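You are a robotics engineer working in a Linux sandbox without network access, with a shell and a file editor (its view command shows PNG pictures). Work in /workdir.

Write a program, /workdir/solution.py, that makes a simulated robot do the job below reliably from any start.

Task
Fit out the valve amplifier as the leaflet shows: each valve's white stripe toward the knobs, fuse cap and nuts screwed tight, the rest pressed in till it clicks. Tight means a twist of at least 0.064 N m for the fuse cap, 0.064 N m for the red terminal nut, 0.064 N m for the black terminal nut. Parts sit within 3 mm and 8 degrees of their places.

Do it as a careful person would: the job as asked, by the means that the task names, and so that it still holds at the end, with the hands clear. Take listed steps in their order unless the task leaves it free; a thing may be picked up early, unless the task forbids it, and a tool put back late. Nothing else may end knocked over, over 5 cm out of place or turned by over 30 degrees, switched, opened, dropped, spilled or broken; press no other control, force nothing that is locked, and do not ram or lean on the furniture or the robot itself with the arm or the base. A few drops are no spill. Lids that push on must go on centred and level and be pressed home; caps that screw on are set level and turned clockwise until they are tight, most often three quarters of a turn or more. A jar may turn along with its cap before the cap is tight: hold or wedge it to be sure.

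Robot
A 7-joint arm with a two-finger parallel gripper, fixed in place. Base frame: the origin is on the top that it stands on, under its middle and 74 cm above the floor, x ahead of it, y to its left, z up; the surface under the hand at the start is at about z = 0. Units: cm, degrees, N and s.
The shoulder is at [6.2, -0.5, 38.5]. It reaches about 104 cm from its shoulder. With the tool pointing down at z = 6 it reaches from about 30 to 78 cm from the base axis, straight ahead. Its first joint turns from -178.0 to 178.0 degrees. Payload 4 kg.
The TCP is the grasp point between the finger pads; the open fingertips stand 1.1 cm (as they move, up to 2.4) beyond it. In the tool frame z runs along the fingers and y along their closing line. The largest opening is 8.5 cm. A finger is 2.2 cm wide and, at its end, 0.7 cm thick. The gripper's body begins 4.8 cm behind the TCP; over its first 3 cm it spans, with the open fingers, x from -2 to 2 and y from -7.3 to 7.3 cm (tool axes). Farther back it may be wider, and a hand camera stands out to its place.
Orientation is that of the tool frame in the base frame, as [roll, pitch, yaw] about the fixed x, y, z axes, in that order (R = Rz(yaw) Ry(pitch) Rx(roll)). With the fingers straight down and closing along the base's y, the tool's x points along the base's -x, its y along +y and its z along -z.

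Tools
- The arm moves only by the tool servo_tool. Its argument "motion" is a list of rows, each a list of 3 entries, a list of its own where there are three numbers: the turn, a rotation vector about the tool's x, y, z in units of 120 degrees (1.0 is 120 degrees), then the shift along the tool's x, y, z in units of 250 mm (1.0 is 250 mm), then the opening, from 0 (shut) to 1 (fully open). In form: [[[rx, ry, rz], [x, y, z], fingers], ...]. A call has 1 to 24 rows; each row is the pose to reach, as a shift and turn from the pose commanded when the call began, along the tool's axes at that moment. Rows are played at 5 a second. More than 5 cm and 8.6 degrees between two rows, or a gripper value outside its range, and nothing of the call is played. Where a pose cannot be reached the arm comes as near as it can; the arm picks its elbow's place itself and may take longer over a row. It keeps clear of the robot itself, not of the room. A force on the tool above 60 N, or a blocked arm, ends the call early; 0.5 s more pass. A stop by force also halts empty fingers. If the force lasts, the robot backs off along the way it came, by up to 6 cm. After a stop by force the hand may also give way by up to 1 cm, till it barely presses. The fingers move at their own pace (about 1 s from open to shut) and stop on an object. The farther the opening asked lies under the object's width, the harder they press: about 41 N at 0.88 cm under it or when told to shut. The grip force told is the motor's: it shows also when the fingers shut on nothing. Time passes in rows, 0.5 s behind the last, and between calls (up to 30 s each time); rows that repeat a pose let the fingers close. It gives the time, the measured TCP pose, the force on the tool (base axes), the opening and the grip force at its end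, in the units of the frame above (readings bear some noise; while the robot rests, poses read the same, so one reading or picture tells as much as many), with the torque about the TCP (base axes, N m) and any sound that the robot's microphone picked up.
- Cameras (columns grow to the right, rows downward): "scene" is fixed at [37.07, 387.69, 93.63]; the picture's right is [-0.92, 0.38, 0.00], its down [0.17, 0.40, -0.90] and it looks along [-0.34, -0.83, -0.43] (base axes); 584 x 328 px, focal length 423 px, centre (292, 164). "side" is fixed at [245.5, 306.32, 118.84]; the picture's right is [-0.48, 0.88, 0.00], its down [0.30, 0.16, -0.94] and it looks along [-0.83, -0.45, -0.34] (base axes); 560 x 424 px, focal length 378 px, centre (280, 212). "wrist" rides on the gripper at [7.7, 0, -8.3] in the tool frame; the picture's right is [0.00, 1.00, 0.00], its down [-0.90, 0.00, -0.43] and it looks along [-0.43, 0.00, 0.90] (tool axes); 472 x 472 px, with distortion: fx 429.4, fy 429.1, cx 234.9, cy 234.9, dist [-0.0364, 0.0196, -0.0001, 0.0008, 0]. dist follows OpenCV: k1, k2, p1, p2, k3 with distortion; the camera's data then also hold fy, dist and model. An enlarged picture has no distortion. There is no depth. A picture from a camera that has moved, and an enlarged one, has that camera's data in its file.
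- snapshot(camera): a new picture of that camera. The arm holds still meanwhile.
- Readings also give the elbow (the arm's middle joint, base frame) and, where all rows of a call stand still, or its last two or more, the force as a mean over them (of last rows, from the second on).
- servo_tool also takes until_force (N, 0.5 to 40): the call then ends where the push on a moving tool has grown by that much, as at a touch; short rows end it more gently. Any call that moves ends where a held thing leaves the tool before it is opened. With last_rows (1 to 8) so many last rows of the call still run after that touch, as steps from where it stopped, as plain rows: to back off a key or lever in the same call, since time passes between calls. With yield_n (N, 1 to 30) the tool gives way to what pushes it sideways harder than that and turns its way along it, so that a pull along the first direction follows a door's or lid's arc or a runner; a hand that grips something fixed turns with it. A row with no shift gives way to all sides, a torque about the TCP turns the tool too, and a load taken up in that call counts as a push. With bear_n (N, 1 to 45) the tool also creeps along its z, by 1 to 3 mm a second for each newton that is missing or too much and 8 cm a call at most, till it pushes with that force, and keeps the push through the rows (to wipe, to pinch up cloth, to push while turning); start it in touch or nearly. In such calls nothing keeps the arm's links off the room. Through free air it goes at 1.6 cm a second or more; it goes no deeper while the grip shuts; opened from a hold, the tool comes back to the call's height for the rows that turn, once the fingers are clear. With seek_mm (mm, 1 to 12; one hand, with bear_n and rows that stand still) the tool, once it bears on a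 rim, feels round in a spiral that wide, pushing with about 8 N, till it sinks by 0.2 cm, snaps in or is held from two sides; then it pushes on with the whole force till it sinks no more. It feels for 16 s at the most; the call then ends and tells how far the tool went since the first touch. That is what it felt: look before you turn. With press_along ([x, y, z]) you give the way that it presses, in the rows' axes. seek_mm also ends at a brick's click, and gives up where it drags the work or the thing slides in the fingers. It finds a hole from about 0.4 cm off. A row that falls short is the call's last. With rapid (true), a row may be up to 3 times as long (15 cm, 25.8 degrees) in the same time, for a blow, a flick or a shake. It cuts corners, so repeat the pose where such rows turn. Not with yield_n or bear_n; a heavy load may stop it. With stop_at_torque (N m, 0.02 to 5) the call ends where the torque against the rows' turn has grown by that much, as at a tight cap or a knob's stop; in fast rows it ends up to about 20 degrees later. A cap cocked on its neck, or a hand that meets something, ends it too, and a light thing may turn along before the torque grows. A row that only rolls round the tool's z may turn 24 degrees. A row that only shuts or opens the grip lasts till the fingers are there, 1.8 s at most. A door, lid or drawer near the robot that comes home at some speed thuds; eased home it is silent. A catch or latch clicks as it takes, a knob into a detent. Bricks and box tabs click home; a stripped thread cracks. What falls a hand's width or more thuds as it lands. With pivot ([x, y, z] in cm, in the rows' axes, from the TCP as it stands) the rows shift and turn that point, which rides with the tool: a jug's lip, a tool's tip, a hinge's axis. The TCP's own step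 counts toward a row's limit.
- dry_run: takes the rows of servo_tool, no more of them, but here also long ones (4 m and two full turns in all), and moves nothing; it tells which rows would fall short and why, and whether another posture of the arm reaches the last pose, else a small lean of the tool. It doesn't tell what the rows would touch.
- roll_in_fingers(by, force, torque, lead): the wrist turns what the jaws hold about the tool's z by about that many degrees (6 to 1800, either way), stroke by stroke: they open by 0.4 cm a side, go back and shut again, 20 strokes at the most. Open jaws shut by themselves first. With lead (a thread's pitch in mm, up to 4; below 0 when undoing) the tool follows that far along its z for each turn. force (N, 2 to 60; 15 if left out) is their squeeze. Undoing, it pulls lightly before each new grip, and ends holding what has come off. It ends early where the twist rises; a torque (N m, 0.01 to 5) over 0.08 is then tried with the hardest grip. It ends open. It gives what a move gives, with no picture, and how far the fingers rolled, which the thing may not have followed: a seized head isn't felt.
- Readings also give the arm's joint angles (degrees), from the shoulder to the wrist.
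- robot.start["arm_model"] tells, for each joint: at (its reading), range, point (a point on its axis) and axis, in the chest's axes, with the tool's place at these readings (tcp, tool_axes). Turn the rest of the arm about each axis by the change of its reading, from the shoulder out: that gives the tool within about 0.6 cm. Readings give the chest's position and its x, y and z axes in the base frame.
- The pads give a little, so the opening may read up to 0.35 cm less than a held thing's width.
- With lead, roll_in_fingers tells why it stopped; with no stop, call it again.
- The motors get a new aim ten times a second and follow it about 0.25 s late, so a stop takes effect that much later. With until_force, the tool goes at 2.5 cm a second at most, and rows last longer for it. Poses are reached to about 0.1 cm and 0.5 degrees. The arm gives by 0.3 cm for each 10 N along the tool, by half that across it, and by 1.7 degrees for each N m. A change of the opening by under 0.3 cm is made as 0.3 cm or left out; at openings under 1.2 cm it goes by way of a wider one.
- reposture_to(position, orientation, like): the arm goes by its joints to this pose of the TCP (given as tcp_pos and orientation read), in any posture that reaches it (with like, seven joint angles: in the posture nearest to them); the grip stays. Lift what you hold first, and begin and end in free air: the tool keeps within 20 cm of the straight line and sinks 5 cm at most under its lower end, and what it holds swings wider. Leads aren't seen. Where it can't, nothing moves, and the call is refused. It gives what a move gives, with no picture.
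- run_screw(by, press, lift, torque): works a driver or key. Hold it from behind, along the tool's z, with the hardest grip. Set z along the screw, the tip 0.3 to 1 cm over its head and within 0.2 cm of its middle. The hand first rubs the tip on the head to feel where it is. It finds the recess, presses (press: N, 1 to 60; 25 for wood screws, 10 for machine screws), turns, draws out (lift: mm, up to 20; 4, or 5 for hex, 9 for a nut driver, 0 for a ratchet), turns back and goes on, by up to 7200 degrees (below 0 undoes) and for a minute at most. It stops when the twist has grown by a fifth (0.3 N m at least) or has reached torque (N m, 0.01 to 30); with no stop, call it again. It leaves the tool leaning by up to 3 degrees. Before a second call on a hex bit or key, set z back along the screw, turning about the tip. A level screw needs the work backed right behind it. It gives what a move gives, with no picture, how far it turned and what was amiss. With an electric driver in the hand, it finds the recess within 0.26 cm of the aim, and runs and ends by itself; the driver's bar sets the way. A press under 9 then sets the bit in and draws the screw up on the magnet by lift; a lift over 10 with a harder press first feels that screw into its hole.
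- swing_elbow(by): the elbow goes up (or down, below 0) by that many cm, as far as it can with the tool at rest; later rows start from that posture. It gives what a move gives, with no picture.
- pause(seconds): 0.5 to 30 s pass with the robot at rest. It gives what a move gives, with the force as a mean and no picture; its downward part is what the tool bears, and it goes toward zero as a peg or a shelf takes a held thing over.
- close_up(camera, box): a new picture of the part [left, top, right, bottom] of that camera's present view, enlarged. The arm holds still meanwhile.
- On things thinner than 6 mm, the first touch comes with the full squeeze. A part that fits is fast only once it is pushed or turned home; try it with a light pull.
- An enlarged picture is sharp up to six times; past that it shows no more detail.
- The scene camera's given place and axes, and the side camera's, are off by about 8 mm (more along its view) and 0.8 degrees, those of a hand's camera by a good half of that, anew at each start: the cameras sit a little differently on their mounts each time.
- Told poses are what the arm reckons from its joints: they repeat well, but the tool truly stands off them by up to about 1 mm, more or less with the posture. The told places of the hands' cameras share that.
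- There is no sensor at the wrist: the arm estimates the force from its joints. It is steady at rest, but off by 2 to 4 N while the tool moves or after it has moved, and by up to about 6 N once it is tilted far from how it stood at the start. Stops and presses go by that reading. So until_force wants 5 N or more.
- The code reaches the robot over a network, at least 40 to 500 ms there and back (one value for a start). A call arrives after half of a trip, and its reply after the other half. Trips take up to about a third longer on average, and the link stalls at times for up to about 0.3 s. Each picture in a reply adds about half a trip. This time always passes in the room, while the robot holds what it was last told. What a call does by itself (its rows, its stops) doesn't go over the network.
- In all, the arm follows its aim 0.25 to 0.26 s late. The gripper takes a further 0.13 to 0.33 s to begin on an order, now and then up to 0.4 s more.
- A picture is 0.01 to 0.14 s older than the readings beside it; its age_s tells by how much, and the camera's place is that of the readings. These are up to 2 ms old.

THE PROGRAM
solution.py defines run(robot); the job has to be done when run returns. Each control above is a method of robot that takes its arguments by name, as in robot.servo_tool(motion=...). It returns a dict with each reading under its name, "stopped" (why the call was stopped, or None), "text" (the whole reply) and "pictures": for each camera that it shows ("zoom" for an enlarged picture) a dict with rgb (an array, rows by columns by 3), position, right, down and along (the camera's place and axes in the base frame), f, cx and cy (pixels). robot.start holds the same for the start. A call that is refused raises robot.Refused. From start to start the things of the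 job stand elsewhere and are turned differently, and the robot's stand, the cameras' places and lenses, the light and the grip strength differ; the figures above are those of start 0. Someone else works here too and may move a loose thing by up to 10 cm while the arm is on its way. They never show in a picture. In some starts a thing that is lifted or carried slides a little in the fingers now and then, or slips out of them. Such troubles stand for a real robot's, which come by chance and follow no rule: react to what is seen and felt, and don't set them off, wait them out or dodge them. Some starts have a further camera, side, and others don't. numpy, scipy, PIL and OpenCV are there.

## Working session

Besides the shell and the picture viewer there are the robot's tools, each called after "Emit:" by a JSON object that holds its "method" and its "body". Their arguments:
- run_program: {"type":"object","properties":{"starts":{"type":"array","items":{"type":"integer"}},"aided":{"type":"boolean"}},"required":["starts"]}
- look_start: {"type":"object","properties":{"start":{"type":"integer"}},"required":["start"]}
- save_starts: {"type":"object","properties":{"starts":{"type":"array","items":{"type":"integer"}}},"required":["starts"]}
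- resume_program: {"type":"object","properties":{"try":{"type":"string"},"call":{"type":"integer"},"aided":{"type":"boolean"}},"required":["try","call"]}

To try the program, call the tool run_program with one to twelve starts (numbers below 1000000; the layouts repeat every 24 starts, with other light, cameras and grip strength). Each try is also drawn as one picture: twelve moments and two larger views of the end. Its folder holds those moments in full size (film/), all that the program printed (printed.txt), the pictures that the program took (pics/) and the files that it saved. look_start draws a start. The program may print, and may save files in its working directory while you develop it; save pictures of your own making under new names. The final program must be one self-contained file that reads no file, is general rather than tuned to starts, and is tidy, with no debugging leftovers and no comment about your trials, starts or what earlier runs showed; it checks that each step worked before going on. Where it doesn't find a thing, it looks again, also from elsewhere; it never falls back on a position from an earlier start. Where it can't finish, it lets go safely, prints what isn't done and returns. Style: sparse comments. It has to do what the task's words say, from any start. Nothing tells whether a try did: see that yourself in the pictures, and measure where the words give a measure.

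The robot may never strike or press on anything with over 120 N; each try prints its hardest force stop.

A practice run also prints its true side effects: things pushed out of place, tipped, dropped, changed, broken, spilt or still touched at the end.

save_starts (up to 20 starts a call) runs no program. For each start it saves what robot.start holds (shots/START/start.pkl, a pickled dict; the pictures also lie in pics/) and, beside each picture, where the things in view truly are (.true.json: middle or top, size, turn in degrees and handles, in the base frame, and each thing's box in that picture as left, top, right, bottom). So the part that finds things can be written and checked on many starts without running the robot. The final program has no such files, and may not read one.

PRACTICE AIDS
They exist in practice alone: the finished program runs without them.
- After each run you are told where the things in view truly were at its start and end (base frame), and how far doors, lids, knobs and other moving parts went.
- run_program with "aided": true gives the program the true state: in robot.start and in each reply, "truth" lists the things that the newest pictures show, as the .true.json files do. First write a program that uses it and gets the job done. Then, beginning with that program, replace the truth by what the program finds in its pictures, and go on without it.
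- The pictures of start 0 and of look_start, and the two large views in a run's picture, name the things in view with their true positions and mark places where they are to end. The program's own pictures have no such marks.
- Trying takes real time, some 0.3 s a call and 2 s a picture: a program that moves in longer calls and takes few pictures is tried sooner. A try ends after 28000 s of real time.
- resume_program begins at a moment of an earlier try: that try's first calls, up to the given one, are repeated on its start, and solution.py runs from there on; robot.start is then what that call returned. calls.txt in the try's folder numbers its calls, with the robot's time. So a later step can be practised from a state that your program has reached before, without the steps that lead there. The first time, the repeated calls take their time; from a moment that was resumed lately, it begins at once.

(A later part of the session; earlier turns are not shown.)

```bash
cd /workdir && cat src/00_head.py src/10_geom.py src/20_model.py src/22_kinds.py src/30_view.py src/40_arm.py
```

```text
"""Fits out the valve amplifier. Lengths are in cm, angles in degrees, poses are 4x4 matrices."""
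from collections import namedtuple
from contextlib import suppress
from functools import cache, cached_property
from itertools import islice, product

import cv2
import numpy as np
from scipy.ndimage import distance_transform_edt, map_coordinates
from scipy.optimize import least_squares
from scipy.spatial.transform import Rotation

EX, EY, EZ = np.eye(3)


class Trouble(Exception):
    """A step went wrong; the caller looks again and retries."""


class Blocked(Trouble):
    """There is no way to make a move."""


class Shifted(Trouble):
    """The amplifier isn't where it was."""


class Missing(Trouble):
    """A thing is nowhere to be seen."""
# ---------------------------------------------------------------- geometry

def norm(v):
    return np.linalg.norm(v, axis=-1)


def unit(v):
    return v / np.maximum(norm(v), 1e-9)[..., None]


def wrap(a):
    return (a + 180) % 360 - 180


def pinch(gap, reach):
    """A cost that grows from 0 to 1 as a gap shrinks from reach to nothing."""
    return np.maximum(1 - gap / reach, 0) ** 2


def heading(v):
    return np.degrees(np.arctan2(v[..., 1], v[..., 0]))


def angle(a, b):
    return np.degrees(np.arccos(np.clip((unit(a) * unit(b)).sum(-1), -1, 1)))


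def rot(axis, deg):
    x, y, z = axis
    K = np.array([[0, -z, y], [z, 0, -x], [-y, x, 0]])
    t = np.radians(np.asarray(deg, float))[..., None, None]
    return np.eye(3) + np.sin(t) * K + (1 - np.cos(t)) * (K @ K)


def frame(p=(0, 0, 0), R=np.eye(3)):
    p = np.asarray(p, float)
    T = np.zeros(np.broadcast_shapes(p.shape[:-1], R.shape[:-2]) + (4, 4))
    T[..., :3, :3], T[..., :3, 3], T[..., 3, 3] = R, p, 1
    return T


def turn(axis, deg):
    return frame(R=rot(axis, deg))


def twist(x):
    return frame(x[:3], Rotation.from_rotvec(x[3:6], degrees=True).as_matrix())


def rotvec(R):
    return Rotation.from_matrix(R).as_rotvec(degrees=True)


def euler(R):
    roll = heading(R[2, :0:-1])
    rest = R @ rot(EX, -roll)
    return [float(a) for a in (roll, heading(rest[2, ::-2] * [1, -1]), wrap(heading(rest[:, 1]) - 90))]


inv = np.linalg.inv


def apply(T, P):
    P = np.asarray(P, float)
    if P.ndim == 1:
        return T[..., :3, :3] @ P + T[..., :3, 3]
    return P @ np.swapaxes(T[..., :3, :3], -1, -2) + T[..., None, :3, 3]


def spaced(a, b, step):
    return np.linspace(a, b, int(np.ceil(np.linalg.norm(np.subtract(b, a)) / step)) + 1)


def lattice(xs, ys, z=0.):
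    return np.stack(np.broadcast_arrays(*np.meshgrid(xs, ys), z), -1).astype(float)


def circle(r, z, n):
    t = np.arange(n) * 2 * np.pi / n
    return np.stack([r * np.cos(t), r * np.sin(t), np.full(n, float(z))], 1)


class Round:
    """A solid of revolution, as (z, r) from the bottom up; rims are the circles that show as edges."""

    def __init__(self, profile, colour=None, rims=None, at=(0, 0), sides=True):
        self.z, self.r = np.array(profile, float).T
        self.colour, self.at, self.sides = colour, np.array([*at, 0.]), sides
        self.rims = [profile[0], profile[-1]] if rims is None else rims
        self.centre = self.at + EZ * (self.z[0] + self.z[-1]) / 2
        self.extent = np.array([self.r.max(), self.r.max(), (self.z[-1] - self.z[0]) / 2])

    def distance(self, P):
        z = P[..., 2]
        a = np.hypot(P[..., 0] - self.at[0], P[..., 1] - self.at[1]) - np.interp(z, self.z, self.r)
        b = np.maximum(self.z[0] - z, z - self.z[-1])
        return np.minimum(np.maximum(a, b), 0) + np.hypot(np.maximum(a, 0), np.maximum(b, 0))

    def skin(self, step):
        """Surface points with their normals and areas."""
        line = np.array([(self.z[0], 0), *zip(self.z, self.r), (self.z[-1], 0)])
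        P, N, A = [], [], []
        for a, b in zip(line, line[1:]):
            cuts = spaced(a, b, step)
            dz, dr = unit(b - a)
            for z, r in (cuts[1:] + cuts[:-1]) / 2:
                n = max(3, int(2 * np.pi * r / step))
                P.append(circle(r, z, n))
                N.append(circle(dz, -dr, n))
                A.append(np.full(n, 2 * np.pi * r / n * norm(b - a) / (len(cuts) - 1)))
        return np.vstack(P) + self.at, np.vstack(N), np.hstack(A)

    def hull(self, step):
        z = np.union1d(spaced(self.z[0], self.z[-1], step), [self.z[self.r.argmax()]])
        return np.vstack([circle(r, h, max(6, int(2 * np.pi * r / step) // 4 * 4 + 4))
                          for h, r in zip(z, np.interp(z, self.z, self.r))]) + self.at

    def edges(self, eye, step):
        """Points and tangents of the rims and of the outline seen from eye."""
        P, D = [np.zeros((0, 3))], [np.zeros((0, 3))]
        for z, r in self.rims:
            ring = circle(r, z, max(8, int(2 * np.pi * r / step)))
            P.append(ring)
            D.append(unit(np.cross(EZ, ring)))
        eye = eye - self.at
        for k in range(len(self.z) - 1 if self.sides else 0):
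            dz, dr = self.z[k + 1] - self.z[k], self.r[k + 1] - self.r[k]
            c = (self.r[k] + dr / dz * (eye[2] - self.z[k])) / max(norm(eye[:2]), 1e-6)
            if abs(c) < 1 and dz > step:
                for side in (-1, 1):
                    out = rot(EZ, heading(eye) + side * np.degrees(np.arccos(c)))[:, 0]
                    cuts = spaced(out * self.r[k] + EZ * self.z[k], out * self.r[k + 1] + EZ * self.z[k + 1], step)
                    P.append((cuts[1:] + cuts[:-1]) / 2)
                    D.append(unit(np.diff(cuts, axis=0)))
        return np.vstack(P) + self.at, np.vstack(D)


class Block:
    """A box between two corners, in the frame T; its edges are rounded by bevel."""

    def __init__(self, low, high, colour=None, T=np.eye(4), bevel=0.):
        self.half = np.abs(np.subtract(high, low)) / 2
        self.T = T @ frame(np.add(low, high) / 2)
        self.colour, self.bevel = colour, bevel
        self.centre, self.extent = self.T[:3, 3], np.abs(self.T[:3, :3]) @ self.half

    def distance(self, P):
        d = np.abs((P - self.centre) @ self.T[:3, :3]) - self.half + self.bevel
        return np.minimum(d.max(-1), 0) + norm(np.maximum(d, 0)) - self.bevel

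    def _grid(self, axes):
        return np.stack(np.meshgrid(*axes, indexing="ij"), -1).reshape(-1, 3)

    def skin(self, step):
        cuts = [spaced(-h, h, step) for h in self.half]
        P, N, A = [], [], []
        for k in range(3):
            for side in (-1, 1):
                face = self._grid([[side * self.half[k]] if j == k else (c[1:] + c[:-1]) / 2
                                   for j, c in enumerate(cuts)])
                P.append(face)
                N.append(np.tile(side * self.T[:3, k], (len(face), 1)))
                A.append(np.full(len(face), 4 * self.half.prod() / self.half[k] / len(face)))
        return apply(self.T, np.vstack(P)), np.vstack(N), np.hstack(A)

    def hull(self, step):
        P = self._grid([spaced(-h, h, step) for h in self.half])
        return apply(self.T, P[(np.abs(P) > self.half - 1e-6).any(1)])

    def hit(self, eye, rays):
        """How many times each ray's length it is from eye to the box."""
        eye, rays = apply(inv(self.T), eye), rays @ self.T[:3, :3] + 1e-9
        a, b = (-self.half - eye) / rays, (self.half - eye) / rays
        near, far = np.minimum(a, b).max(-1), np.maximum(a, b).min(-1)
        return np.where((near < far) & (near > 0), near, np.inf)

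    def edges(self, eye, step):
        eye = apply(inv(self.T), eye)
        core = self.half - self.bevel
        P, D = [], []
        for k, along in enumerate(np.eye(3)):
            for corner in self._grid([[0] if j == k else [-1, 1] for j in range(3)]):
                facing = ((eye - corner * self.half) * corner > 0).sum()
                out = unit(np.cross(along, eye - corner * core)) if facing == 1 else unit(corner)
                cuts = spaced(-core[k], core[k], step)
                mid = (cuts[1:] + cuts[:-1])[:, None] / 2
                P.append(corner * core + out * np.sign(out @ corner) * self.bevel + mid * along)
                D.append(np.tile(self.T[:3, k], (len(mid), 1)))
        return apply(self.T, np.vstack(P)), np.vstack(D)


def within(P, centre, extent):
    """The indices of the points that are inside a box."""
    k = np.nonzero(np.abs(P[:, 2] - centre[2]) < extent[2])[0]
    for j in (0, 1):
        k = k[np.abs(P[k, j] - centre[j]) < extent[j]]
    return k


class Body:
    """Solids that move as one."""

    def __init__(self, solids, pose=np.eye(4)):
        self.solids, self.pose = solids, pose
        corners = np.array([s.centre + side * s.extent for s in solids for side in (-1, 1)] or [EZ])
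        self.centre, self.extent = (corners.max(0) + corners.min(0)) / 2, np.ptp(corners, axis=0) / 2

    def distance(self, P, reach=3.):
        """How far the points are from the body; anything beyond reach reads as reach."""
        flat = P.reshape(-1, 3)
        d = np.full(len(flat), reach, float)
        close = within(flat, apply(self.pose, self.centre), np.abs(self.pose[:3, :3]) @ self.extent + reach)
        if len(close):
            L = apply(inv(self.pose), flat[close])
            for s in self.solids:
                near = within(L, s.centre, s.extent + reach)
                if len(near):
                    d[close[near]] = np.minimum(d[close[near]], s.distance(L[near]))
        return d.reshape(P.shape[:-1])


def hidden(P, eye, bodies):
    """Which of the points are out of sight from eye."""
    way = np.r_[np.arange(.15, 2, .15), np.arange(2, norm(eye - P).max(), .5)]
    rays = P[:, None] + np.minimum(way, norm(eye - P)[:, None] - 2)[..., None] * unit(eye - P)[:, None]
    lost = np.zeros(len(P), bool)
    for body in bodies:
        if not lost.all():
            opaque = Body([s for s in body.solids if s.colour != "glass"], body.pose)
            lost[~lost] = opaque.distance(rays[~lost], .1).min(1) < -.035
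    return lost


# ---------------------------------------------------------------- the hand, the amplifier and its parts

OPEN = 8.5


def tip(opening):
    """How far the fingertips stand beyond the TCP."""
    return np.sqrt(5.71 ** 2 - (opening / 2 - .49) ** 2) - 3.25


def bar(a, b, half, wide):
    """A link of a finger between two points (y, z)."""
    along = np.subtract(b, a)
    return Block((-wide, -.6 * half, -half), (wide, norm(along) + .6 * half, half), T=frame((0, *a), rot(EX, heading(along))))


@cache
def finger_solids(opening):
    """The two pads, then the links behind them."""
    y, z = opening / 2, tip(opening)
    crank = (3.06, -8.4) + 3.21 * rot(EZ, 30 - np.degrees(np.arcsin((y - .49) / 5.71)))[:2, 0]
    links = [((y + .85, z - 2.4), (y + 2.55, z - 5.1), .55, 1.35), ((y + 2.55, z - 5.1), crank, .55, 1.35),
             (crank, (3.06, -8.4), .65, 1.35), ((y + .75, z - 4.45), (1.32, -7.8), .55, 1.95)]
    return [Block((-1.1, side * y, z), (1.1, side * (y + .78), z - 3.75)) for side in (-1, 1)] + [
        bar(np.multiply(a, (side, 1)), np.multiply(b, (side, 1)), *size) for a, b, *size in links for side in (-1, 1)]


WRIST = [Block((-2, -3.8, -10.5), (2, 3.8, -6)), Round([(-28, 4), (-10, 4), (-7.8, 3.6)]),
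         Block((-5.6, -2, -12.5), (-3, 2, -8.5)), Block((3.5, -1.3, -12), (9.7, 1.3, -7.8)),
         Block((3, -4.6, -16.5), (7.7, 4.6, -13.5))]


@cache
def hand_balls(opening):
    """Points on the hand, and the room that each of them needs."""
    fingers = finger_solids(opening)
    shells = [(s.hull(.6), .1) for s in fingers[:2]] + [(s.hull(1.2), .2) for s in fingers[2:]]
    shells += [(s.hull(2), .5) for s in WRIST]
    P = np.vstack([p for p, _ in shells])
    outside = Body(fingers + WRIST).distance(P) > -.1
    return P[outside], np.hstack([np.full(len(p), r) for p, r in shells])[outside]


# The robot's plate, foot and column, and the mast with its head.
STAND = Body([Block((-9.2, -13.2, 6.8), (12.2, 22.2, 10.2)), Round([(0, 11.2), (3.5, 11.2), (7, 10.3)]),
              Round([(10, 5), (44, 5.5)], at=(6, 0)), Round([(10, 4.5), (12, 4.5), (12.1, 3), (90, 3)], at=(-6, 17.5)),
              Block((-8, 12, 82), (2, 23, 90))])

# The amplifier's frame has x to the right and y toward the back; the knobs are at -y.
DECK, FRONT = 5.6, -6.8
SOCKETS = [(6.6 * k, -.4) for k in range(-2, 3)]
RINGS, CORES = [(-4, 6.2), (4, 6.2)], [(-12.5, 6.2), (12.5, 6.2)]
HOLES = np.array([(x + side * dx, y + dy, 7) for x, y in SOCKETS for side in (-1, 1)
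                  for dx, dy in ((.557, .586), (.595, -.572))])


def post(x, *steps):
    return [Round([(DECK, r), (z, r)], at=(x, FRONT), rims=[(z, r)]) for z, r in steps]


CHASSIS = [Block((-17, -10, 0), (17, 10, DECK), bevel=.1),
           *[Block((x - 2.45, y - 2.65, 5), (x + 2.45, y + 2.65, 10.6), bevel=.15) for x, y in CORES],
           *[Round([(DECK, 1.75), (7, 1.75)], at=at) for at in SOCKETS],
           *[Round([(DECK, 2.15), (6.9, 2.15)], at=at, rims=[(DECK, 2.15), (6.9, 2.15), (6.9, 1.8)]) for at in RINGS],
           *post(-14, (7.1, .85), (7.8, .6)), *post(-9.2, (5.9, .9), (6.7, .5)),
           *post(-3.3, (6.95, .3)), *post(3, (6.95, .3)),
           *post(9, (6.1, .875), (7.2, .275)), *post(13.8, (6.1, .875), (7.2, .275))]
*PITS, FUSE_PIT = np.array([(x, y, 0) for x in (-6.8, 0, 6.8) for y in (3.6, -3.6)])
HOLDER = [Block((-9.3, -6.1, 0), (9.3, 6.1, 1.6)),
          *[Round([(1, 1.03), (1.6, 1.03)], at=at[:2], rims=[(1.6, 1.03)], sides=False) for at in PITS]]
SLOPE = frame((0, -9.67, .5), rot(EX, 60))
LEAFLET = [Block((-21, 0, -.2), (21, 30, 0), T=SLOPE), Block((-21, 0, -16), (21, 30, -.2), T=SLOPE)]
# Brightness, red over green and green over blue, as logarithms beside the bench's wood:
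# means and spreads, in full light and, where that differs, in shadow or on an upright side.
SHADES = {"red": [((-.7, .76, -.22), (.35, .17, .08)), ((-1.2, .8, -.03), (.3, .14, .11))],
          "blue": [((-.45, -.52, -.77), (.4, .14, .13))],
          "green": [((0, -.88, .24), (.35, .2, .15))],
          "brown": [((-.65, .14, -.26), (.25, .09, .055)), ((-.65, .24, -.28), (.2, .06, .05)), ((-1.25, .32, -.06), (.35, .08, .11))],
          "grey": [((-.35, -.2, -.34), (.13, .045, .05)), ((-.96, -.12, -.26), (.22, .045, .06))],
          "black": [((-.85, -.16, -.28), (.22, .06, .07)), ((-1.35, -.03, -.12), (.2, .07, .1))],
          "silver": [((.3, -.19, -.31), (.33, .045, .055))],
          "glass": [((-.12, -.17, -.27), (.25, .045, .06))],
          "dark": [((-1.5, -.13, -.3), (.5, .07, .08)), ((-1.1, -.02, -.03), (.35, .06, .09))],
          "deck": [((.45, -.12, -.15), (.4, .035, .04))],
          "wood": [((-.1, .01, .01), (.4, .04, .045))]}
COLOURS = list(SHADES)


class Skin:
    """The painted outside of some solids, as points. Shiny sides mirror the bench."""

    def __init__(self, solids, step, shiny=False):
        patches = [(*s.skin(step), s.colour) for s in solids if s.colour]
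        P, N, A = (np.concatenate([patch[k] for patch in patches]) for k in range(3))
        paint = np.hstack([[COLOURS.index(patch[3])] * len(patch[0]) for patch in patches])
< truncated lines 358-677 >
...nts[-1] - R @ point
        return frame(t, R) @ self.tool, np.stack(points, 1), np.stack(axes, 1)

    def corrected(self, told, q, offsets):
        """Where the tool truly is, if the joints stand off their readings by offsets."""
        return self.forward(q + offsets)[0] @ inv(self.forward(q)[0]) @ told

    def follow(self, q, T):
        """The postures that reach T from q with the least change, and whether they are within the limits."""
        for last in (False, False, False, True):
            now, points, axes = self.forward(q)
            D = T[..., :3, :3] @ np.swapaxes(now[:, :3, :3], 1, 2)
            miss = np.hstack([(T[..., :3, 3] - now[:, :3, 3]) / 30, (D - np.swapaxes(D, 1, 2))[:, [2, 0, 1], [1, 2, 0]] / 2])
            if last:
                return q, (norm(miss) < .005) & (self.slack(q) > 0)
            J = np.concatenate([np.cross(axes, now[:, None, :3, 3] - points) / 30, axes], 2)
            q = q + np.degrees(J @ np.linalg.solve(np.swapaxes(J, 1, 2) @ J + 5e-4 * np.eye(6), miss[..., None]))[..., 0]

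    def slack(self, q):
        return (np.minimum(q - self.low, self.high - q) - [8, 4, 8, 2, 8, 4, 8]).min(-1)

    def postures(self, T):
        """Postures for the tool poses T, with the index of the pose that each one reaches."""
        upper, fore, hand = self.lengths
        k, swivel = (a.ravel() for a in np.meshgrid(np.arange(len(T)), np.radians(np.arange(-60, 61, 15))))
        wrist = T[k, :3, 3] - hand * T[k, :3, 2] - self.shoulder
        c = np.clip((upper ** 2 + norm(wrist) ** 2 - fore ** 2) / (2 * upper * norm(wrist)), -1, 1)[:, None]
        out = unit(wrist)
        up = unit(EZ - out * out[:, 2:])
        a = c * out + np.sqrt(1 - c * c) * (np.cos(swivel)[:, None] * up + np.sin(swivel)[:, None] * np.cross(up, out))
        q1, q2 = heading(a), angle(a, EZ)
        M = rot(EZ, q1) @ rot(EY, q2)
        b = np.einsum("nji,nj->ni", M, wrist - upper * a)
        q3, q4 = -heading(b), angle(b, EZ)
        N = np.swapaxes(M @ rot(EZ, -q3) @ rot(EY, q4), 1, 2) @ T[k, :3, :3] @ np.diag([-1, -1, 1])
        q = np.stack([q1, q2, q3, q4, -heading(N[:, :, 2]), angle(N[:, :, 2], EZ), -heading(N[:, 2] * [-1, 1, 1])], 1)
        q = np.vstack([q, q * [1, -1, 1, 1, 1, 1, 1] + [180, 0, 180, 0, 0, 0, 0]])
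        q = wrap(np.vstack([q, q * [1, 1, 1, 1, 1, -1, 1] + [0, 0, 0, 0, 180, 0, 180]]))
        keep = (self.slack(q) > -2) & np.tile(np.abs(c[:, 0]) < 1, 4)
        k = np.tile(k, 4)[keep]
        q, good = self.follow(q[keep], T[k])
        return k[good], q[good]

    def strain(self, q):
        """Grows with a low elbow, with joints near their limits, and with a straight wrist, which swings the elbow."""
        _, points, _ = self.forward(q)
        out = unit(points[:, 5] - self.shoulder)
        elbow = points[:, 3] - self.shoulder
        swivel = angle(elbow - out * (elbow * out).sum(1)[:, None], EZ - out * out[:, 2:])
        return (swivel / 45) ** 2 + pinch(self.slack(q), 12) + 2.5 * pinch(np.abs(q[:, 5]), 25)

    def balls(self, q):
        """Balls that hold the links."""
        _, points, axes = self.forward(q)
        elbow, wrist = points[:, 3], points[:, 5]
        middles = [elbow + t * (end - elbow) for end, ts in ((wrist, (.2, .4, .6, .8)), (self.shoulder, (.2, .38, .56))) for t in ts]
        middles += [points[:, j] + side * 3.2 * axes[:, j] for j in (3, 5) for side in (-1, 1)]
        return np.stack(middles, 1), np.array([6.] * 7 + [7.] * 2 + [6.] * 2)


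class Driver:
    """Moves the robot about the world without touching it."""

    def __init__(self, robot, world):
        self.robot, self.world, self.arm = robot, world, Arm(robot.start)
        self.mount, self.offsets, self.dice, self.whim = np.zeros(6), np.zeros(7), np.random.default_rng(0), 0
        self.note(robot.start)
        self.asked, self.held, self.heard = self.opening, None, ""
        picture = robot.start["pictures"]["wrist"]
        axes = Rotation.from_matrix(np.array([picture["right"], picture["down"], picture["along"]]).T).as_matrix()
        self.camera = self.told_camera = inv(self.told) @ frame(picture["position"], axes)
        self.first = View(picture, self)

    def note(self, reply):
        self.told = frame(reply["tcp_pos"], Rotation.from_euler("xyz", reply["orientation"], degrees=True).as_matrix())
        self.q, self.opening = np.array(reply["joint angles"], float), reply["opening"]
        self.tool, self.force = self.arm.corrected(self.told, self.q[None], self.offsets)[0], np.array(reply["contact_force"])

    def adjust(self, mount, offsets, views):
        self.mount, self.offsets, self.camera = mount, offsets, self.told_camera @ twist(mount)
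        for moment in (self, *views):
            moment.tool = self.arm.corrected(moment.told, moment.q[None], offsets)[0]
        for view in views:
            view.pose = view.tool @ self.camera

    def call(self, control, **arguments):
        try:
            return getattr(self.robot, control)(**arguments)
        except self.robot.Refused as refusal:
            raise Blocked(str(refusal)) from None

    def check(self, reply, feeling=False):
        self.note(reply)
        self.heard += str(reply.get("heard") or "")
        if self.held and (self.opening < self.asked + .25 < self.held.width or "left the tool" in str(reply["stopped"])):
            lost, self.held = self.held, None
            if lost.seat:
                self.world.parts.append(lost)
            else:
                self.world.tumbled.add(lost.kind)
                self.world.fallen = lost.kind, self.tool[:3, 3] * [1, 1, 0]
            raise Trouble(f"the {lost.kind.name} slipped out")
        if reply["stopped"] and not feeling and not any(word in reply["stopped"] for word in ("asked", "left the tool")):
            raise Trouble(reply["stopped"])
        return bool(reply["stopped"])

    def motion(self, poses, opening):
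        return [[(rotvec(D[:3, :3]) / 120).tolist(), (D[:3, 3] / 25).tolist(), float(np.clip(opening / OPEN, 0, 1))]
                for D in inv(self.tool) @ np.array(poses)]

    def rows(self, poses, **options):
        """Plays poses as steps from the measured pose. Tells whether a stop that was asked for ended the call."""
        return self.check(self.call("servo_tool", motion=self.motion(poses, self.asked), **options), "seek_mm" in options)

    def line(self, T, step=3.5, **options):
        D = inv(self.tool) @ T
        count = int(max(norm(D[:3, 3]) / step, norm(rotvec(D[:3, :3])) / 7)) + 1
        return self.rows(between(self.tool, T, min(count, 23)) + [T], **options)

    def settle(self, T):
        for _ in range(3):
            self.line(T)
            D = inv(self.tool) @ T
            if norm(D[:3, 3]) < .05 and norm(rotvec(D[:3, :3])) < .3:
                return

    def grip(self, opening):
        self.asked = opening
        self.rows([self.tool] * 2)

    def load(self, opening=None):
        """Points on the hand and on what it holds, and the room that they need."""
        P, margins = hand_balls(round(opening or self.opening, 1))
        held = apply(self.held.grasp, self.held.kind.hull) if self.held else P[:0]
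        return np.vstack([P, held]), np.r_[margins, np.full(len(held), .3)]

    def arm_room(self, q):
        """The spare room round the links, up to 4 cm, in each of the postures."""
        middles, radii = self.arm.balls(q)
        return self.world.room(middles, radii + 2) + 2

    def room(self, q, opening=None):
        """The spare room round the arm, the hand and what it holds, in each of the postures."""
        P, margins = self.load(opening)
        return np.minimum(self.arm_room(q), self.world.room(apply(self.arm.forward(q)[0], P), margins))

    def rise(self, clear):
        """Goes straight up, as far as the arm can, till all that is on the hand is above the height clear."""
        q, height = self.q[None], 0
        for step in np.arange(1, clear - apply(self.tool, self.load()[0])[:, 2].min() + 1):
            q, good = self.arm.follow(q, raised(self.tool, step))
            if step > 2 and not (good[0] and self.arm_room(q)[0] > -.5):
                break
            height = step
        if height:
            self.line(raised(self.tool, height))

    def routes(self, goal, free):
        """Ways to goal as lists of postures: straight, then over the top, then along two trees grown at random."""
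        yield [self.q, goal]
        ends = np.array([self.q, goal])
        for height in (5, 10, 18):
            high, good = self.arm.follow(ends, raised(self.arm.forward(ends)[0], height / 2))
            high, good = self.arm.follow(high, raised(self.arm.forward(ends)[0], height))
            yield from ([self.q, *via, goal] for via in (high[:1], high[1:], high) if good.all())
        trees = [[self.q]], [[goal]]
        for n in range(300):
            near, far = trees[n % 2], trees[1 - n % 2]
            path = near[self.dice.integers(len(near))]
            step = path[-1] + self.dice.normal(0, self.dice.uniform(4, 25), 7) + unit(far[0][0] - path[-1]) * 15
            if self.arm.slack(step) > 0 and free(path[-1], step):
                near.append(path + [step])
                other = min(far, key=lambda p: norm(p[-1] - step))
                if free(step, other[-1]):
                    yield (near[-1] + other[::-1])[::1 - n % 2 * 2]

    def route(self, goal):
        ends = np.array([self.q, goal])
        tight, floor = self.room(ends) - .3, min(20, self.arm.forward(ends)[0][:, 2, 3].min()) - 1.5
        if tight[1] < -.8:
            return None

        def free(a, b):
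            q = spaced(a, b, 2.)
            need = np.minimum(1.5, (tight + .03 * norm(q[:, None] - ends)).min(1))
            return self.arm.forward(q)[0][:, 2, 3].min() > floor and all(
                (self.room(q[k::4]) > need[k::4]).all() for k in range(min(4, len(q))))

        for path in self.routes(goal, free):
            if all(map(free, path, path[1:])):
                for k in range(len(path) - 2, 0, -1):
                    if len(path) > 4 and free(path[k - 1], path[k + 1]):
                        del path[k]
                return path[1:]

    def swing(self, goal):
        """Goes straight in joint space, in pieces that bend little. A short piece that is refused is played as rows."""
        stops, refusals = [goal], 0
        for _ in range(80):
            T = self.arm.forward(np.linspace(self.q, stops[-1], 15))[0]
            P, far = T[:, :3, 3], np.abs(stops[-1] - self.q).max()
            even = norm(P - np.linspace(P[0], P[-1], 15)).max() < 12 and P[:, 2].min() > min(P[0, 2], P[-1, 2]) - 3
            if far < .5 or even and self.reposture(T[-1], stops[-1]):
                stops.pop()
            elif far > 15:
                stops.append((self.q + stops[-1]) / 2)
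            elif (refusals := refusals + 1) < 5 and "in reach" in self.call("dry_run", motion=self.motion(T[1:], self.asked))["text"]:
                self.rows(T[1:])
                stops.pop()
            else:
                break
            if not stops:
                return
        raise Blocked("the robot is in its own way")

    def glide(self, goal):
        """Goes the way of a swing, but gently, in rows; short swings keep the elbow on that way."""
        path = spaced(self.q, goal, .5)
        pace = np.maximum(norm(np.diff(self.arm.forward(path)[0][:, :3, 3], axis=0)) / 2, .5 / 7).cumsum()
        path = np.vstack([path[np.searchsorted(pace, np.arange(1, pace.max(initial=0)))], goal])
        while len(path):
            q, poses = self.q[None], []
            for stop, T in zip(path, self.arm.forward(path[:24])[0]):
                q, good = self.arm.follow(q, T)
                if not good[0] or np.abs(q - stop).max() > 6:
                    break
                poses.append(T)
            if poses:
                self.rows(self.tool @ inv(self.arm.forward(self.q[None])[0]) @ poses)
            done = max(len(poses), min(3, len(path)))
            self.swing(path[done - 1])
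            path = path[done:]

    def reposture(self, T, q):
        try:
            reply = self.call("reposture_to", position=T[:3, 3].tolist(), orientation=euler(T[:3, :3]), like=q.tolist())
        except Blocked:
            return False
        return not self.check(reply)

    def travel(self, goals):
        """Goes to the first of the postures that can be reached and gives its index."""
        for k, goal in enumerate(goals[:6]):
            with suppress(Blocked):
                if stops := self.route(goal):
                    for stop in stops:
                        (self.glide if self.held else self.swing)(stop)
                    return k
        raise Blocked("no free way there")

    def effort(self, q):
        return self.arm.strain(q) + np.abs(q - self.q) @ [1, 1, 1, 1, .5, .7, .4] / 150

    def picture(self, point=None, span=None):
        """A picture of the whole view, or enlarged to span cm round point."""
        size = np.array(self.first.rgb.shape[1::-1])
        half, middle = size / 2, size / 2
        if point is not None:
            pose = self.tool @ self.camera
            half = np.clip(span / 2 * self.first.f / norm(point - pose[:3, 3]), size / 10, half)
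            middle = np.clip(self.first.project(point, pose), half, size - half)
        reply = self.call("close_up", camera="wrist", box=[*(middle - half).tolist(), *(middle + half).tolist()])
        return View(reply["pictures"]["zoom"], self)

    def aim(self, point, distance, ways, costs=0., rolled=False):
        """Puts the camera at that distance from point, in one of the ways (unit vectors), and gives the way taken."""
        if not self.held and self.asked < OPEN and self.room(self.q[None], OPEN)[0] > 0:
            self.grip(OPEN)
        right = unit(np.cross(ways, [1, .01, .01]))
        axes = np.stack([right, np.cross(right, ways), -ways], -1)
        eyes = frame(point + distance * ways, axes)[:, None] @ turn(EZ, np.arange(0, 360, 30))
        tools = eyes.reshape(-1, 4, 4) @ inv(self.camera)
        P, margins = self.load()
        roomy = np.nonzero(self.world.room(apply(tools, P[::9]), margins[::9]) > 1)[0]
        k, q = self.arm.postures(tools[roomy])
        k = roomy[k]
        cost = self.effort(q) + 3 * rolled * (angle(tools[k, :3, 1], self.tool[:3, 1]) < 70)
        k //= 12
        patch = np.vstack([point, point + circle(2, 0, 4)])
        blind = np.array([hidden(patch, point + distance * w, self.world.bodies(loose=False)) @ [20, 4, 4, 4, 4] for w in ways])
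        order = np.argsort(cost + (costs + blind)[k])
        batches = (batch[self.room(q[batch]) > 1] for batch in np.array_split(order, len(order) // 24 + 1) if len(batch))
        for free in islice(filter(len, batches), 3):
            with suppress(Blocked):
                return ways[k[free[self.travel(q[free])]]]
        raise Trouble("no place to look from")
```

```bash
cd /workdir && cat src/22_kinds.py src/30_view.py; head -32 src/40_arm.py
```

```text
# Brightness, red over green and green over blue, as logarithms beside the bench's wood:
# means and spreads, in full light and, where that differs, in shadow or on an upright side.
SHADES = {"red": [((-.7, .76, -.22), (.35, .17, .08)), ((-1.2, .8, -.03), (.3, .14, .11))],
          "blue": [((-.45, -.52, -.77), (.4, .14, .13))],
          "green": [((0, -.88, .24), (.35, .2, .15))],
          "brown": [((-.65, .14, -.26), (.25, .09, .055)), ((-.65, .24, -.28), (.2, .06, .05)), ((-1.25, .32, -.06), (.35, .08, .11))],
          "grey": [((-.35, -.2, -.34), (.13, .045, .05)), ((-.96, -.12, -.26), (.22, .045, .06))],
          "black": [((-.85, -.16, -.28), (.22, .06, .07)), ((-1.35, -.03, -.12), (.2, .07, .1))],
          "silver": [((.3, -.19, -.31), (.33, .045, .055))],
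          "glass": [((-.12, -.17, -.27), (.25, .045, .06))],
          "dark": [((-1.5, -.13, -.3), (.5, .07, .08)), ((-1.1, -.02, -.03), (.35, .06, .09))],
          "deck": [((.45, -.12, -.15), (.4, .035, .04))],
          "wood": [((-.1, .01, .01), (.4, .04, .045))]}
COLOURS = list(SHADES)


class Skin:
    """The painted outside of some solids, as points. Shiny sides mirror the bench."""

    def __init__(self, solids, step, shiny=False):
        patches = [(*s.skin(step), s.colour) for s in solids if s.colour]
        P, N, A = (np.concatenate([patch[k] for patch in patches]) for k in range(3))
        paint = np.hstack([[COLOURS.index(patch[3])] * len(patch[0]) for patch in patches])
        bare = Body(solids).distance(P + .005 * N) > 0
        self.points, self.normals, self.paint, self.shiny = P[bare], N[bare], paint[bare], shiny
        self.area, self.middle = A[bare].sum(), P.mean(0)
        self.weights = A[bare]


class Kind:
    """A sort of part. Its frame has z up its axis from the bottom; a valve's stripe is at -y.

    holds are the heights on the axis to grip it at, the best first; home is the height of its bottom when it is
    fitted, and entry the height at which it can first touch its seat. thread is the length and the pitch of its
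    thread. Lying down, its top is raised by lean. If its bottom is hollow, mouth tells at which shares of its
    width it shows the hollow and the rim round that, and how much darker the hollow is at least.
    """

    def __init__(self, name, solids, holds, home, entry, thread=None, keyed=False, shiny=False, lean=0, paint=None, mouth=None):
        self.name, self.solids, self.holds, self.home, self.entry = name, solids, holds, home, entry
        self.thread, self.keyed, self.lean, self.round = thread, keyed, lean, isinstance(solids[0], Round)
        self.mouth, self.hull = mouth, np.vstack([s.hull(.8) for s in solids])
        self.height, self.radius = self.hull[:, 2].max(), norm(self.hull[:, :2]).max()
        self.colours = sorted({s.colour for s in paint or solids} - {None})
        self.skin = Skin(paint or solids, np.clip(self.radius / 3, .2, .9), shiny)
        self.spins = np.arange(0, 360, 18 if keyed else 15 if self.round else 180)

    def rest(self, tilt):
        """Its pose on a level top: upright (0), lying with its top toward x (90) or upside down (180)."""
        T = turn(EY, tilt - self.lean * (tilt == 90)) @ frame(-self.solids[0].centre)
        return frame(-EZ * apply(T, self.hull)[:, 2].min()) @ T

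    def width(self, height, spin):
        if self.round:
            return 2 * max(np.interp(height, s.z, s.r, 0, 0) for s in self.solids)
        return 2 * self.solids[0].half[0 if spin else 1]


def valve(name, colour, base, lean, glass):
    solids = [Round([(1.2, base), (3.6, base)], colour), Round(glass, "glass", rims=[]),
              Round([(0, .95), (1.2, .95)], rims=[], sides=False)]
    (top, _), widest = glass[-1], glass[1][1]
    inside = [Round([(3.6, base), (3.7, base)]), Round([(4.6, .45 * widest), (.55 * top + 2.7, .45 * widest)], "glass"),
              Round([(top - .7, .65 * widest), (top - .2, .5 * widest)], "silver")]
    return Kind(name, solids, [(glass[1][0] + glass[2][0]) / 2, 2.4], 5.95, 7, keyed=True, lean=lean, paint=solids[:1] + inside)


def knob(name, r, disc, top):
    return Kind(name, [Round([(0, r), (top - .13, r)], "brown"), Round([(1.6, disc), (top, disc)], "silver", [(top, disc)])],
                [1], 5.9, 6.95, mouth=(.09, .5, .45))


def domed(name, colour, r, rim, top, home, entry, thread=None):
    solids = [Round([(0, r), (rim, r), (top, .4 * r)], colour, [(0, r), (rim, r)])]
    return Kind(name, solids, [rim * .6], home, entry, thread, mouth=(.14, .82, .45))


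COVER = Kind("transformer cover", [Block((-2.8, -3, 0), (2.8, 3, 5.8), "brown", bevel=.2)], [3.8, 4.6, 2.6], DECK, 10.6,
             shiny=True, mouth=(.6, .955, .85))
CAPACITOR = Kind("capacitor", [Round([(0, 1.75), (6.2, 1.75)], "blue"), Round([(4.7, 1.76), (5.1, 1.76)], "silver"),
                               Round([(6.1, 1.55), (6.21, 1.55)], "silver", rims=[])], [4, 3, 5], DECK, 6.9)
FUSE = Kind("fuse", [Round([(0, .3), (3.2, .3)], "silver")], [2.75, 1.6], 5.8, 7.8)
CAP = domed("fuse cap", "grey", 1.1, 2.165, 2.3, 7.15, 9, (.45, .15))
RED = domed("red terminal nut", "red", .945, 1.55, 1.7, 6.22, 7.2, (.48, .08))
BLACK = domed("black terminal nut", "black", .945, 1.55, 1.7, 6.22, 7.2, (.48, .08))
LENS = domed("lamp lens", "green", .9, 1.07, 1.5, 6.05, 6.7)
VOLUME, TONE = knob("large knob", 1.69, 1.106, 1.83), knob("small knob", 1.19, .786, 1.79)
SMALL = valve("small valve", "red", 1.45, -1, [(3.6, 1.35), (5.4, 1.42), (6.2, 1.42), (7.7, 1.2), (8.3, .6), (8.4, .2)])
MEDIUM = valve("medium valve", "blue", 1.55, 2, [(3.6, 1.45), (5.9, 1.87), (7, 1.87), (9.1, 1.57), (9.8, .9), (10, .3)])
LARGE = valve("large valve", "brown", 1.65, 4.5,
              [(3.6, 1.55), (6.9, 2.22), (8.2, 2.22), (10.7, 1.85), (11.5, 1.05), (11.7, .3)])
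CAN = [Round([(0, 2.05), (9.8, 2.05)], "silver"), Round([(9.7, 1.2), (9.81, 1.2)], "dark"), Round([(-.01, 1.8), (.1, 1.8)], "dark")]
SHIELD = Kind("valve shield", CAN[:1], [7.2, 5, 8.5, 2.6], DECK, 14.4, shiny=True, paint=CAN, mouth=(.74, .95, .42))
LOOKALIKES = {CAP: BLACK, BLACK: CAP, VOLUME: TONE, TONE: VOLUME}

# The leaflet's order.
STEPS = [(COVER, CORES[0]), (COVER, CORES[1]), (CAPACITOR, RINGS[0]), (CAPACITOR, RINGS[1]),
         (FUSE, (-14, FRONT)), (CAP, (-14, FRONT)), (RED, (9, FRONT)), (BLACK, (13.8, FRONT)),
         (LENS, (-9.2, FRONT)), (VOLUME, (-3.3, FRONT)), (TONE, (3, FRONT)),
         (SMALL, SOCKETS[0]), (SMALL, SOCKETS[4]), (SHIELD, SOCKETS[0]), (SHIELD, SOCKETS[4]),
         (MEDIUM, SOCKETS[2]), (LARGE, SOCKETS[1]), (LARGE, SOCKETS[3])]
KINDS = list(dict.fromkeys(kind for kind, _ in STEPS))


class Part(Body):
    """A part where it was last seen.

    keyed tells that a valve's turn about its axis is known, seat where it has been put, and fast that it holds there.
    """

    def __init__(self, kind, pose, score=0.):
        super().__init__(kind.solids, pose)
        self.kind, self.score = kind, score
        self.keyed = self.checked = self.fast = False
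        self.seat = self.grasp = self.width = self.imprint = None

    @property
    def middle(self):
        return apply(self.pose, EZ * self.kind.height / 2)

    @property
    def tilt(self):
        return angle(self.pose[:3, 2], EZ)

    @property
    def lying(self):
        return 45 < self.tilt < 135

    @property
    def bottom(self):
        return apply(self.pose, self.kind.hull)[:, 2].min()

    def levelled(self):
        """Its nearest pose in which it could rest on a level top, at the same middle."""
        up = self.pose[2, :3]
        if self.kind.round and self.lying:
            level = unit(up * [1, 1, 0]) + EZ * np.tan(np.radians(self.kind.lean))
        else:
            level = np.sign(up) * (np.abs(up) == np.abs(up).max())
        R = self.pose[:3, :3] @ Rotation.align_vectors([up], [level])[0].as_matrix()
        return frame(self.middle, R) @ frame(-EZ * self.kind.height / 2)
# ---------------------------------------------------------------- pictures

class View:
    """One undistorted picture of the wrist camera, with the arm's readings at that moment."""

    def __init__(self, picture, drive):
        self.rgb, self.f, self.middle = picture["rgb"], picture["f"], np.array([picture["cx"], picture["cy"]])
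        self.told, self.q, self.opening = drive.told, drive.q, drive.opening
        self.tool, self.pose = drive.tool, drive.tool @ drive.camera

    @property
    def eye(self):
        return self.pose[:3, 3]

    def blurred(self, sigma):
        return cv2.GaussianBlur(np.float32(self.rgb), (0, 0), sigma)

    @cached_property
    def soft(self):
        return np.sqrt(self.blurred(.7) + 8)

    def project(self, P, pose=None):
        L = apply(inv(self.pose if pose is None else pose), P)
        return L[..., :2] / np.maximum(L[..., 2:], .1) * self.f + self.middle

    def rays(self, uv):
        flat = (uv - self.middle) / self.f
        return np.concatenate([flat, np.ones_like(flat[..., :1])], -1) @ self.pose[:3, :3].T

    def onto(self, uv, z):
        d = self.rays(uv)
        return self.eye + d * ((z - self.eye[2]) / np.minimum(d[..., 2], -1e-3))[..., None]

    def holds(self, uv, margin=3):
        return ((uv > margin) & (uv < np.array(self.rgb.shape[1::-1]) - 1 - margin)).all(-1)

    def scale(self, P):
        return self.f / norm(P - self.eye)

    def sample(self, image, uv):
        flat = uv.reshape(-1, 2).astype(np.float32)
        rows = np.resize(flat, (len(flat) // 512 + 1, 512, 2))
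        got = cv2.remap(image, rows, None, cv2.INTER_LINEAR, borderMode=cv2.BORDER_REPLICATE)
        return got.reshape(-1, *image.shape[2:])[:len(flat)].reshape(uv.shape[:-1] + image.shape[2:])

    def hand(self):
        return Body(finger_solids(self.opening), self.tool)

    def shades(self):
        r, g, b = np.moveaxis(np.log(self.blurred(.8) + 6), -1, 0)
        return np.stack([g, r - g, g - b], -1)

    def weigh(self, wood):
        """Rates each pixel from -1 to 1 for each of the colours."""
        shades = self.shades() - wood
        plain = np.float32(norm(shades[..., 1:] / [.07, .1]) < 1) + np.float32(1e-4)
        small = cv2.resize(np.dstack([plain * shades[..., 0] * (plain > .5), plain]), None, fx=.125, fy=.125,
                           interpolation=cv2.INTER_AREA)
        small = cv2.GaussianBlur(small, (0, 0), 3 * self.f / self.eye[2] / 8)
        shades[..., 0] -= cv2.resize(small[..., 0] / small[..., 1], self.rgb.shape[1::-1])
        far = np.stack([np.min([(((shades - mean) / spread) ** 2).sum(-1) for mean, spread in np.float32(lights)], 0)
                        for lights in SHADES.values()], -1)
        h, w = self.depth.shape
        down = unit(self.rays(lattice(np.arange(w), np.arange(h))[..., :2]))[..., 2]
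        on_deck = np.abs(self.eye[2] + self.depth * down - DECK) < .15
        rival = np.minimum(np.where(on_deck, far[..., -2], far[..., -1]), 12)[..., None]
        self.evidence = np.clip(np.dstack([rival - far[..., :-1], 12 - far[..., -1]]) / 8, -1, 1).astype(np.float16)
        # Before a wall, the leaflet or the robot, a colourless pixel proves nothing.
        before = ((self.depth < 999) & ~on_deck)[..., None] & np.isin(COLOURS, ("grey", "black", "silver", "glass", "dark"))
        self.evidence[before] = np.minimum(self.evidence[before], 0)

    def silhouette(self, P, grow=0):
        mask = np.zeros(self.rgb.shape[:2], np.uint8)
        P = P[apply(inv(self.pose), P)[:, 2] > 1]
        if len(P) > 2:
            corners = cv2.convexHull(np.int32(self.project(P).round()))
            cv2.fillConvexPoly(mask, corners, 1)
            if grow:
                cv2.polylines(mask, [corners], True, 1, 2 * int(grow) + 1)
        return mask > 0

    def shut_out(self, bodies):
        """Notes how far the hand and the bodies are behind each pixel."""
        h, w = self.rgb.shape[:2]
        rays = unit(self.rays(lattice(np.arange(1.5, w, 4), np.arange(1.5, h, 4))[..., :2]))
        coarse = np.full(rays.shape[:2], 999.)
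        for body in bodies:
            back = inv(body.pose)
            for s in body.solids:
                if isinstance(s, Block):
                    coarse = np.minimum(coarse, s.hit(apply(back, self.eye), rays @ back[:3, :3].T))
        self.depth = cv2.resize(np.float32(coarse), (w, h), interpolation=cv2.INTER_NEAREST)
        for body in bodies:
            for s in body.solids:
                if isinstance(s, Round):
                    mask = self.silhouette(apply(body.pose, s.hull(1.5)), 1)
                    self.depth[mask] = np.minimum(self.depth[mask], norm(apply(body.pose, s.centre) - self.eye) - 1)
        for s in finger_solids(self.opening) + WRIST[:1]:
            self.depth[self.silhouette(apply(self.tool, s.hull(2)), self.f / 80)] = 0

    def read(self, P):
        """The row and column of each point, and whether it shows there."""
        uv = self.project(P)
        inside = self.holds(uv, 1)
        column, row = np.moveaxis(np.int32(uv * inside[..., None] + .5), -1, 0)
        return row, column, inside & (self.depth[row, column] > norm(P - self.eye) - .4)

    def steps_across(self, uv, normal, reach):
        """Offsets and heights of the three sharpest colour steps along each normal."""
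        t = np.arange(-np.ceil(reach) - 2, np.ceil(reach) + 2.1, .5)
        aside = normal[:, ::-1] * [-1, 1]
        line = uv[:, None] + t[:, None] * normal[:, None]
        colour = sum(self.sample(self.soft, line + k * aside[:, None]) for k in (-2, -1, 0, 1, 2)) / 5
        change = colour[:, 4:] - colour[:, :-4]
        g = norm(2 * change - change.mean(-1, keepdims=True))
        a, b, c = g[:, :-2], g[:, 1:-1], g[:, 2:]
        height = np.where((b > a) & (b >= c) & (b > .25), b, 0)
        place = t[3:-3] + .25 * (a - c) / np.minimum(a - 2 * b + c, -1e-6)
        best = np.argsort(-height, axis=1)[:, :3]
        return np.take_along_axis(place, best, 1), np.take_along_axis(height, best, 1)


def outline(view, solids, pose, others, step):
    """The visible edge points of the solids, in their own frame, with their places and normals in the picture."""
    eye = apply(inv(pose), view.eye)
    P, D = map(np.vstack, zip(*[s.edges(eye, step) for s in solids]))
    W = apply(pose, P)
    uv = view.project(W)
    seen = view.holds(uv)
    if seen.any():
        seen[seen] = ~hidden(W[seen], view.eye, [Body(solids, pose), view.hand(), *others])
    along = unit(view.project(apply(pose, P + .01 * D)) - uv)
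    return P[seen], uv[seen], along[seen, ::-1] * [1, -1]


def fit_edges(solids, pose, views, pivot, loose, reach, others=(), step=.2):
    """Moves pose till the solids' edges lie on edges in the views.

    loose tells how far it may shift along and turn about the axes of the frame pivot.
    Gives the pose and the share of the visible edge that was met.
    """
    x, loose = np.zeros(6), np.asarray(loose, float)
    own = inv(pivot) @ pose
    share = 0.
    for width in np.geomspace(reach, .06, 4):
        now, found = pivot @ twist(x) @ own, []
        for view in views:
            P, uv, normal = outline(view, solids, now, others, step)
            if len(P):
                px = view.scale(now[:3, 3])
                found.append((view, P, uv, normal, px, *view.steps_across(uv, normal, max(2, 1.5 * width * px))))
        if sum(len(f[1]) for f in found) < 8:
            return pose, 0.
        for tight in (1, .8, .65, .5):
            poses = pivot @ np.array([twist(x + d) for d in np.vstack([np.zeros(6), np.eye(6) * 1e-3])]) @ own
            H, g, met = np.diag(1 / loose ** 2), -x / loose ** 2, []
            for view, P, uv, normal, px, place, height in found:
                moved = ((view.project(apply(poses, P)) - uv) * normal).sum(-1) / px
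                miss = place / px - moved[0][:, None]
                sigma = max(width * tight, .6 / px)
                w = np.minimum(height, 2.5) * np.exp(-.5 * (miss / sigma) ** 2)
                w /= w.sum(1, keepdims=True) + .3
                J = (moved[1:] - moved[0]) * 1e3
                H += (J * w.sum(1)) @ J.T / (4 * sigma ** 2)
                g += J @ (w * miss).sum(1) / (4 * sigma ** 2)
                met.append(((np.abs(miss) < max(.05, 1 / px)) & (height > .4)).any(1))
            x = x + np.linalg.solve(H, g)
            share = np.hstack(met).mean()
    return pivot @ twist(x) @ own, share


# ---------------------------------------------------------------- the arm

def raised(T, height):
    return frame(np.multiply.outer(height, EZ)) @ T


def between(A, B, steps):
    """Poses in even steps from A (left out) to B, along a straight line."""
    D = inv(A) @ B
    way = np.r_[D[:3, 3], rotvec(D[:3, :3])]
    return [A @ twist(way * k / steps) for k in range(1, steps + 1)]


class Arm:
    def __init__(self, start):
        model = start["arm_model"]
        chest = frame(start["chest position"], np.array(start["chest axes"]).T)
        self.zero, (self.low, self.high) = np.array(model["at"]), np.array(model["range"]).T
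        self.points, self.axes = apply(chest, model["point"]), unit(model["axis"] @ chest[:3, :3].T)
        self.tool = chest @ frame(model["tcp"], Rotation.from_matrix(np.array(model["tool_axes"]).T).as_matrix())
        self.shoulder = np.array([*self.points[0, :2], self.points[1, 2]])
        self.lengths = norm(np.diff([*self.points[1::2], self.tool[:3, 3]], axis=0))

    def forward(self, q):
        """The tool's pose, and a point and the direction of each joint's axis."""
        R, t, points, axes = np.tile(np.eye(3), (len(q), 1, 1)), 0, [], []
        for point, axis, change in zip(self.points, self.axes, (q - self.zero).T):
            points.append(R @ point + t)
            axes.append(R @ axis)
            R = R @ rot(axis, change)
            t = points[-1] - R @ point
        return frame(t, R) @ self.tool, np.stack(points, 1), np.stack(axes, 1)
```

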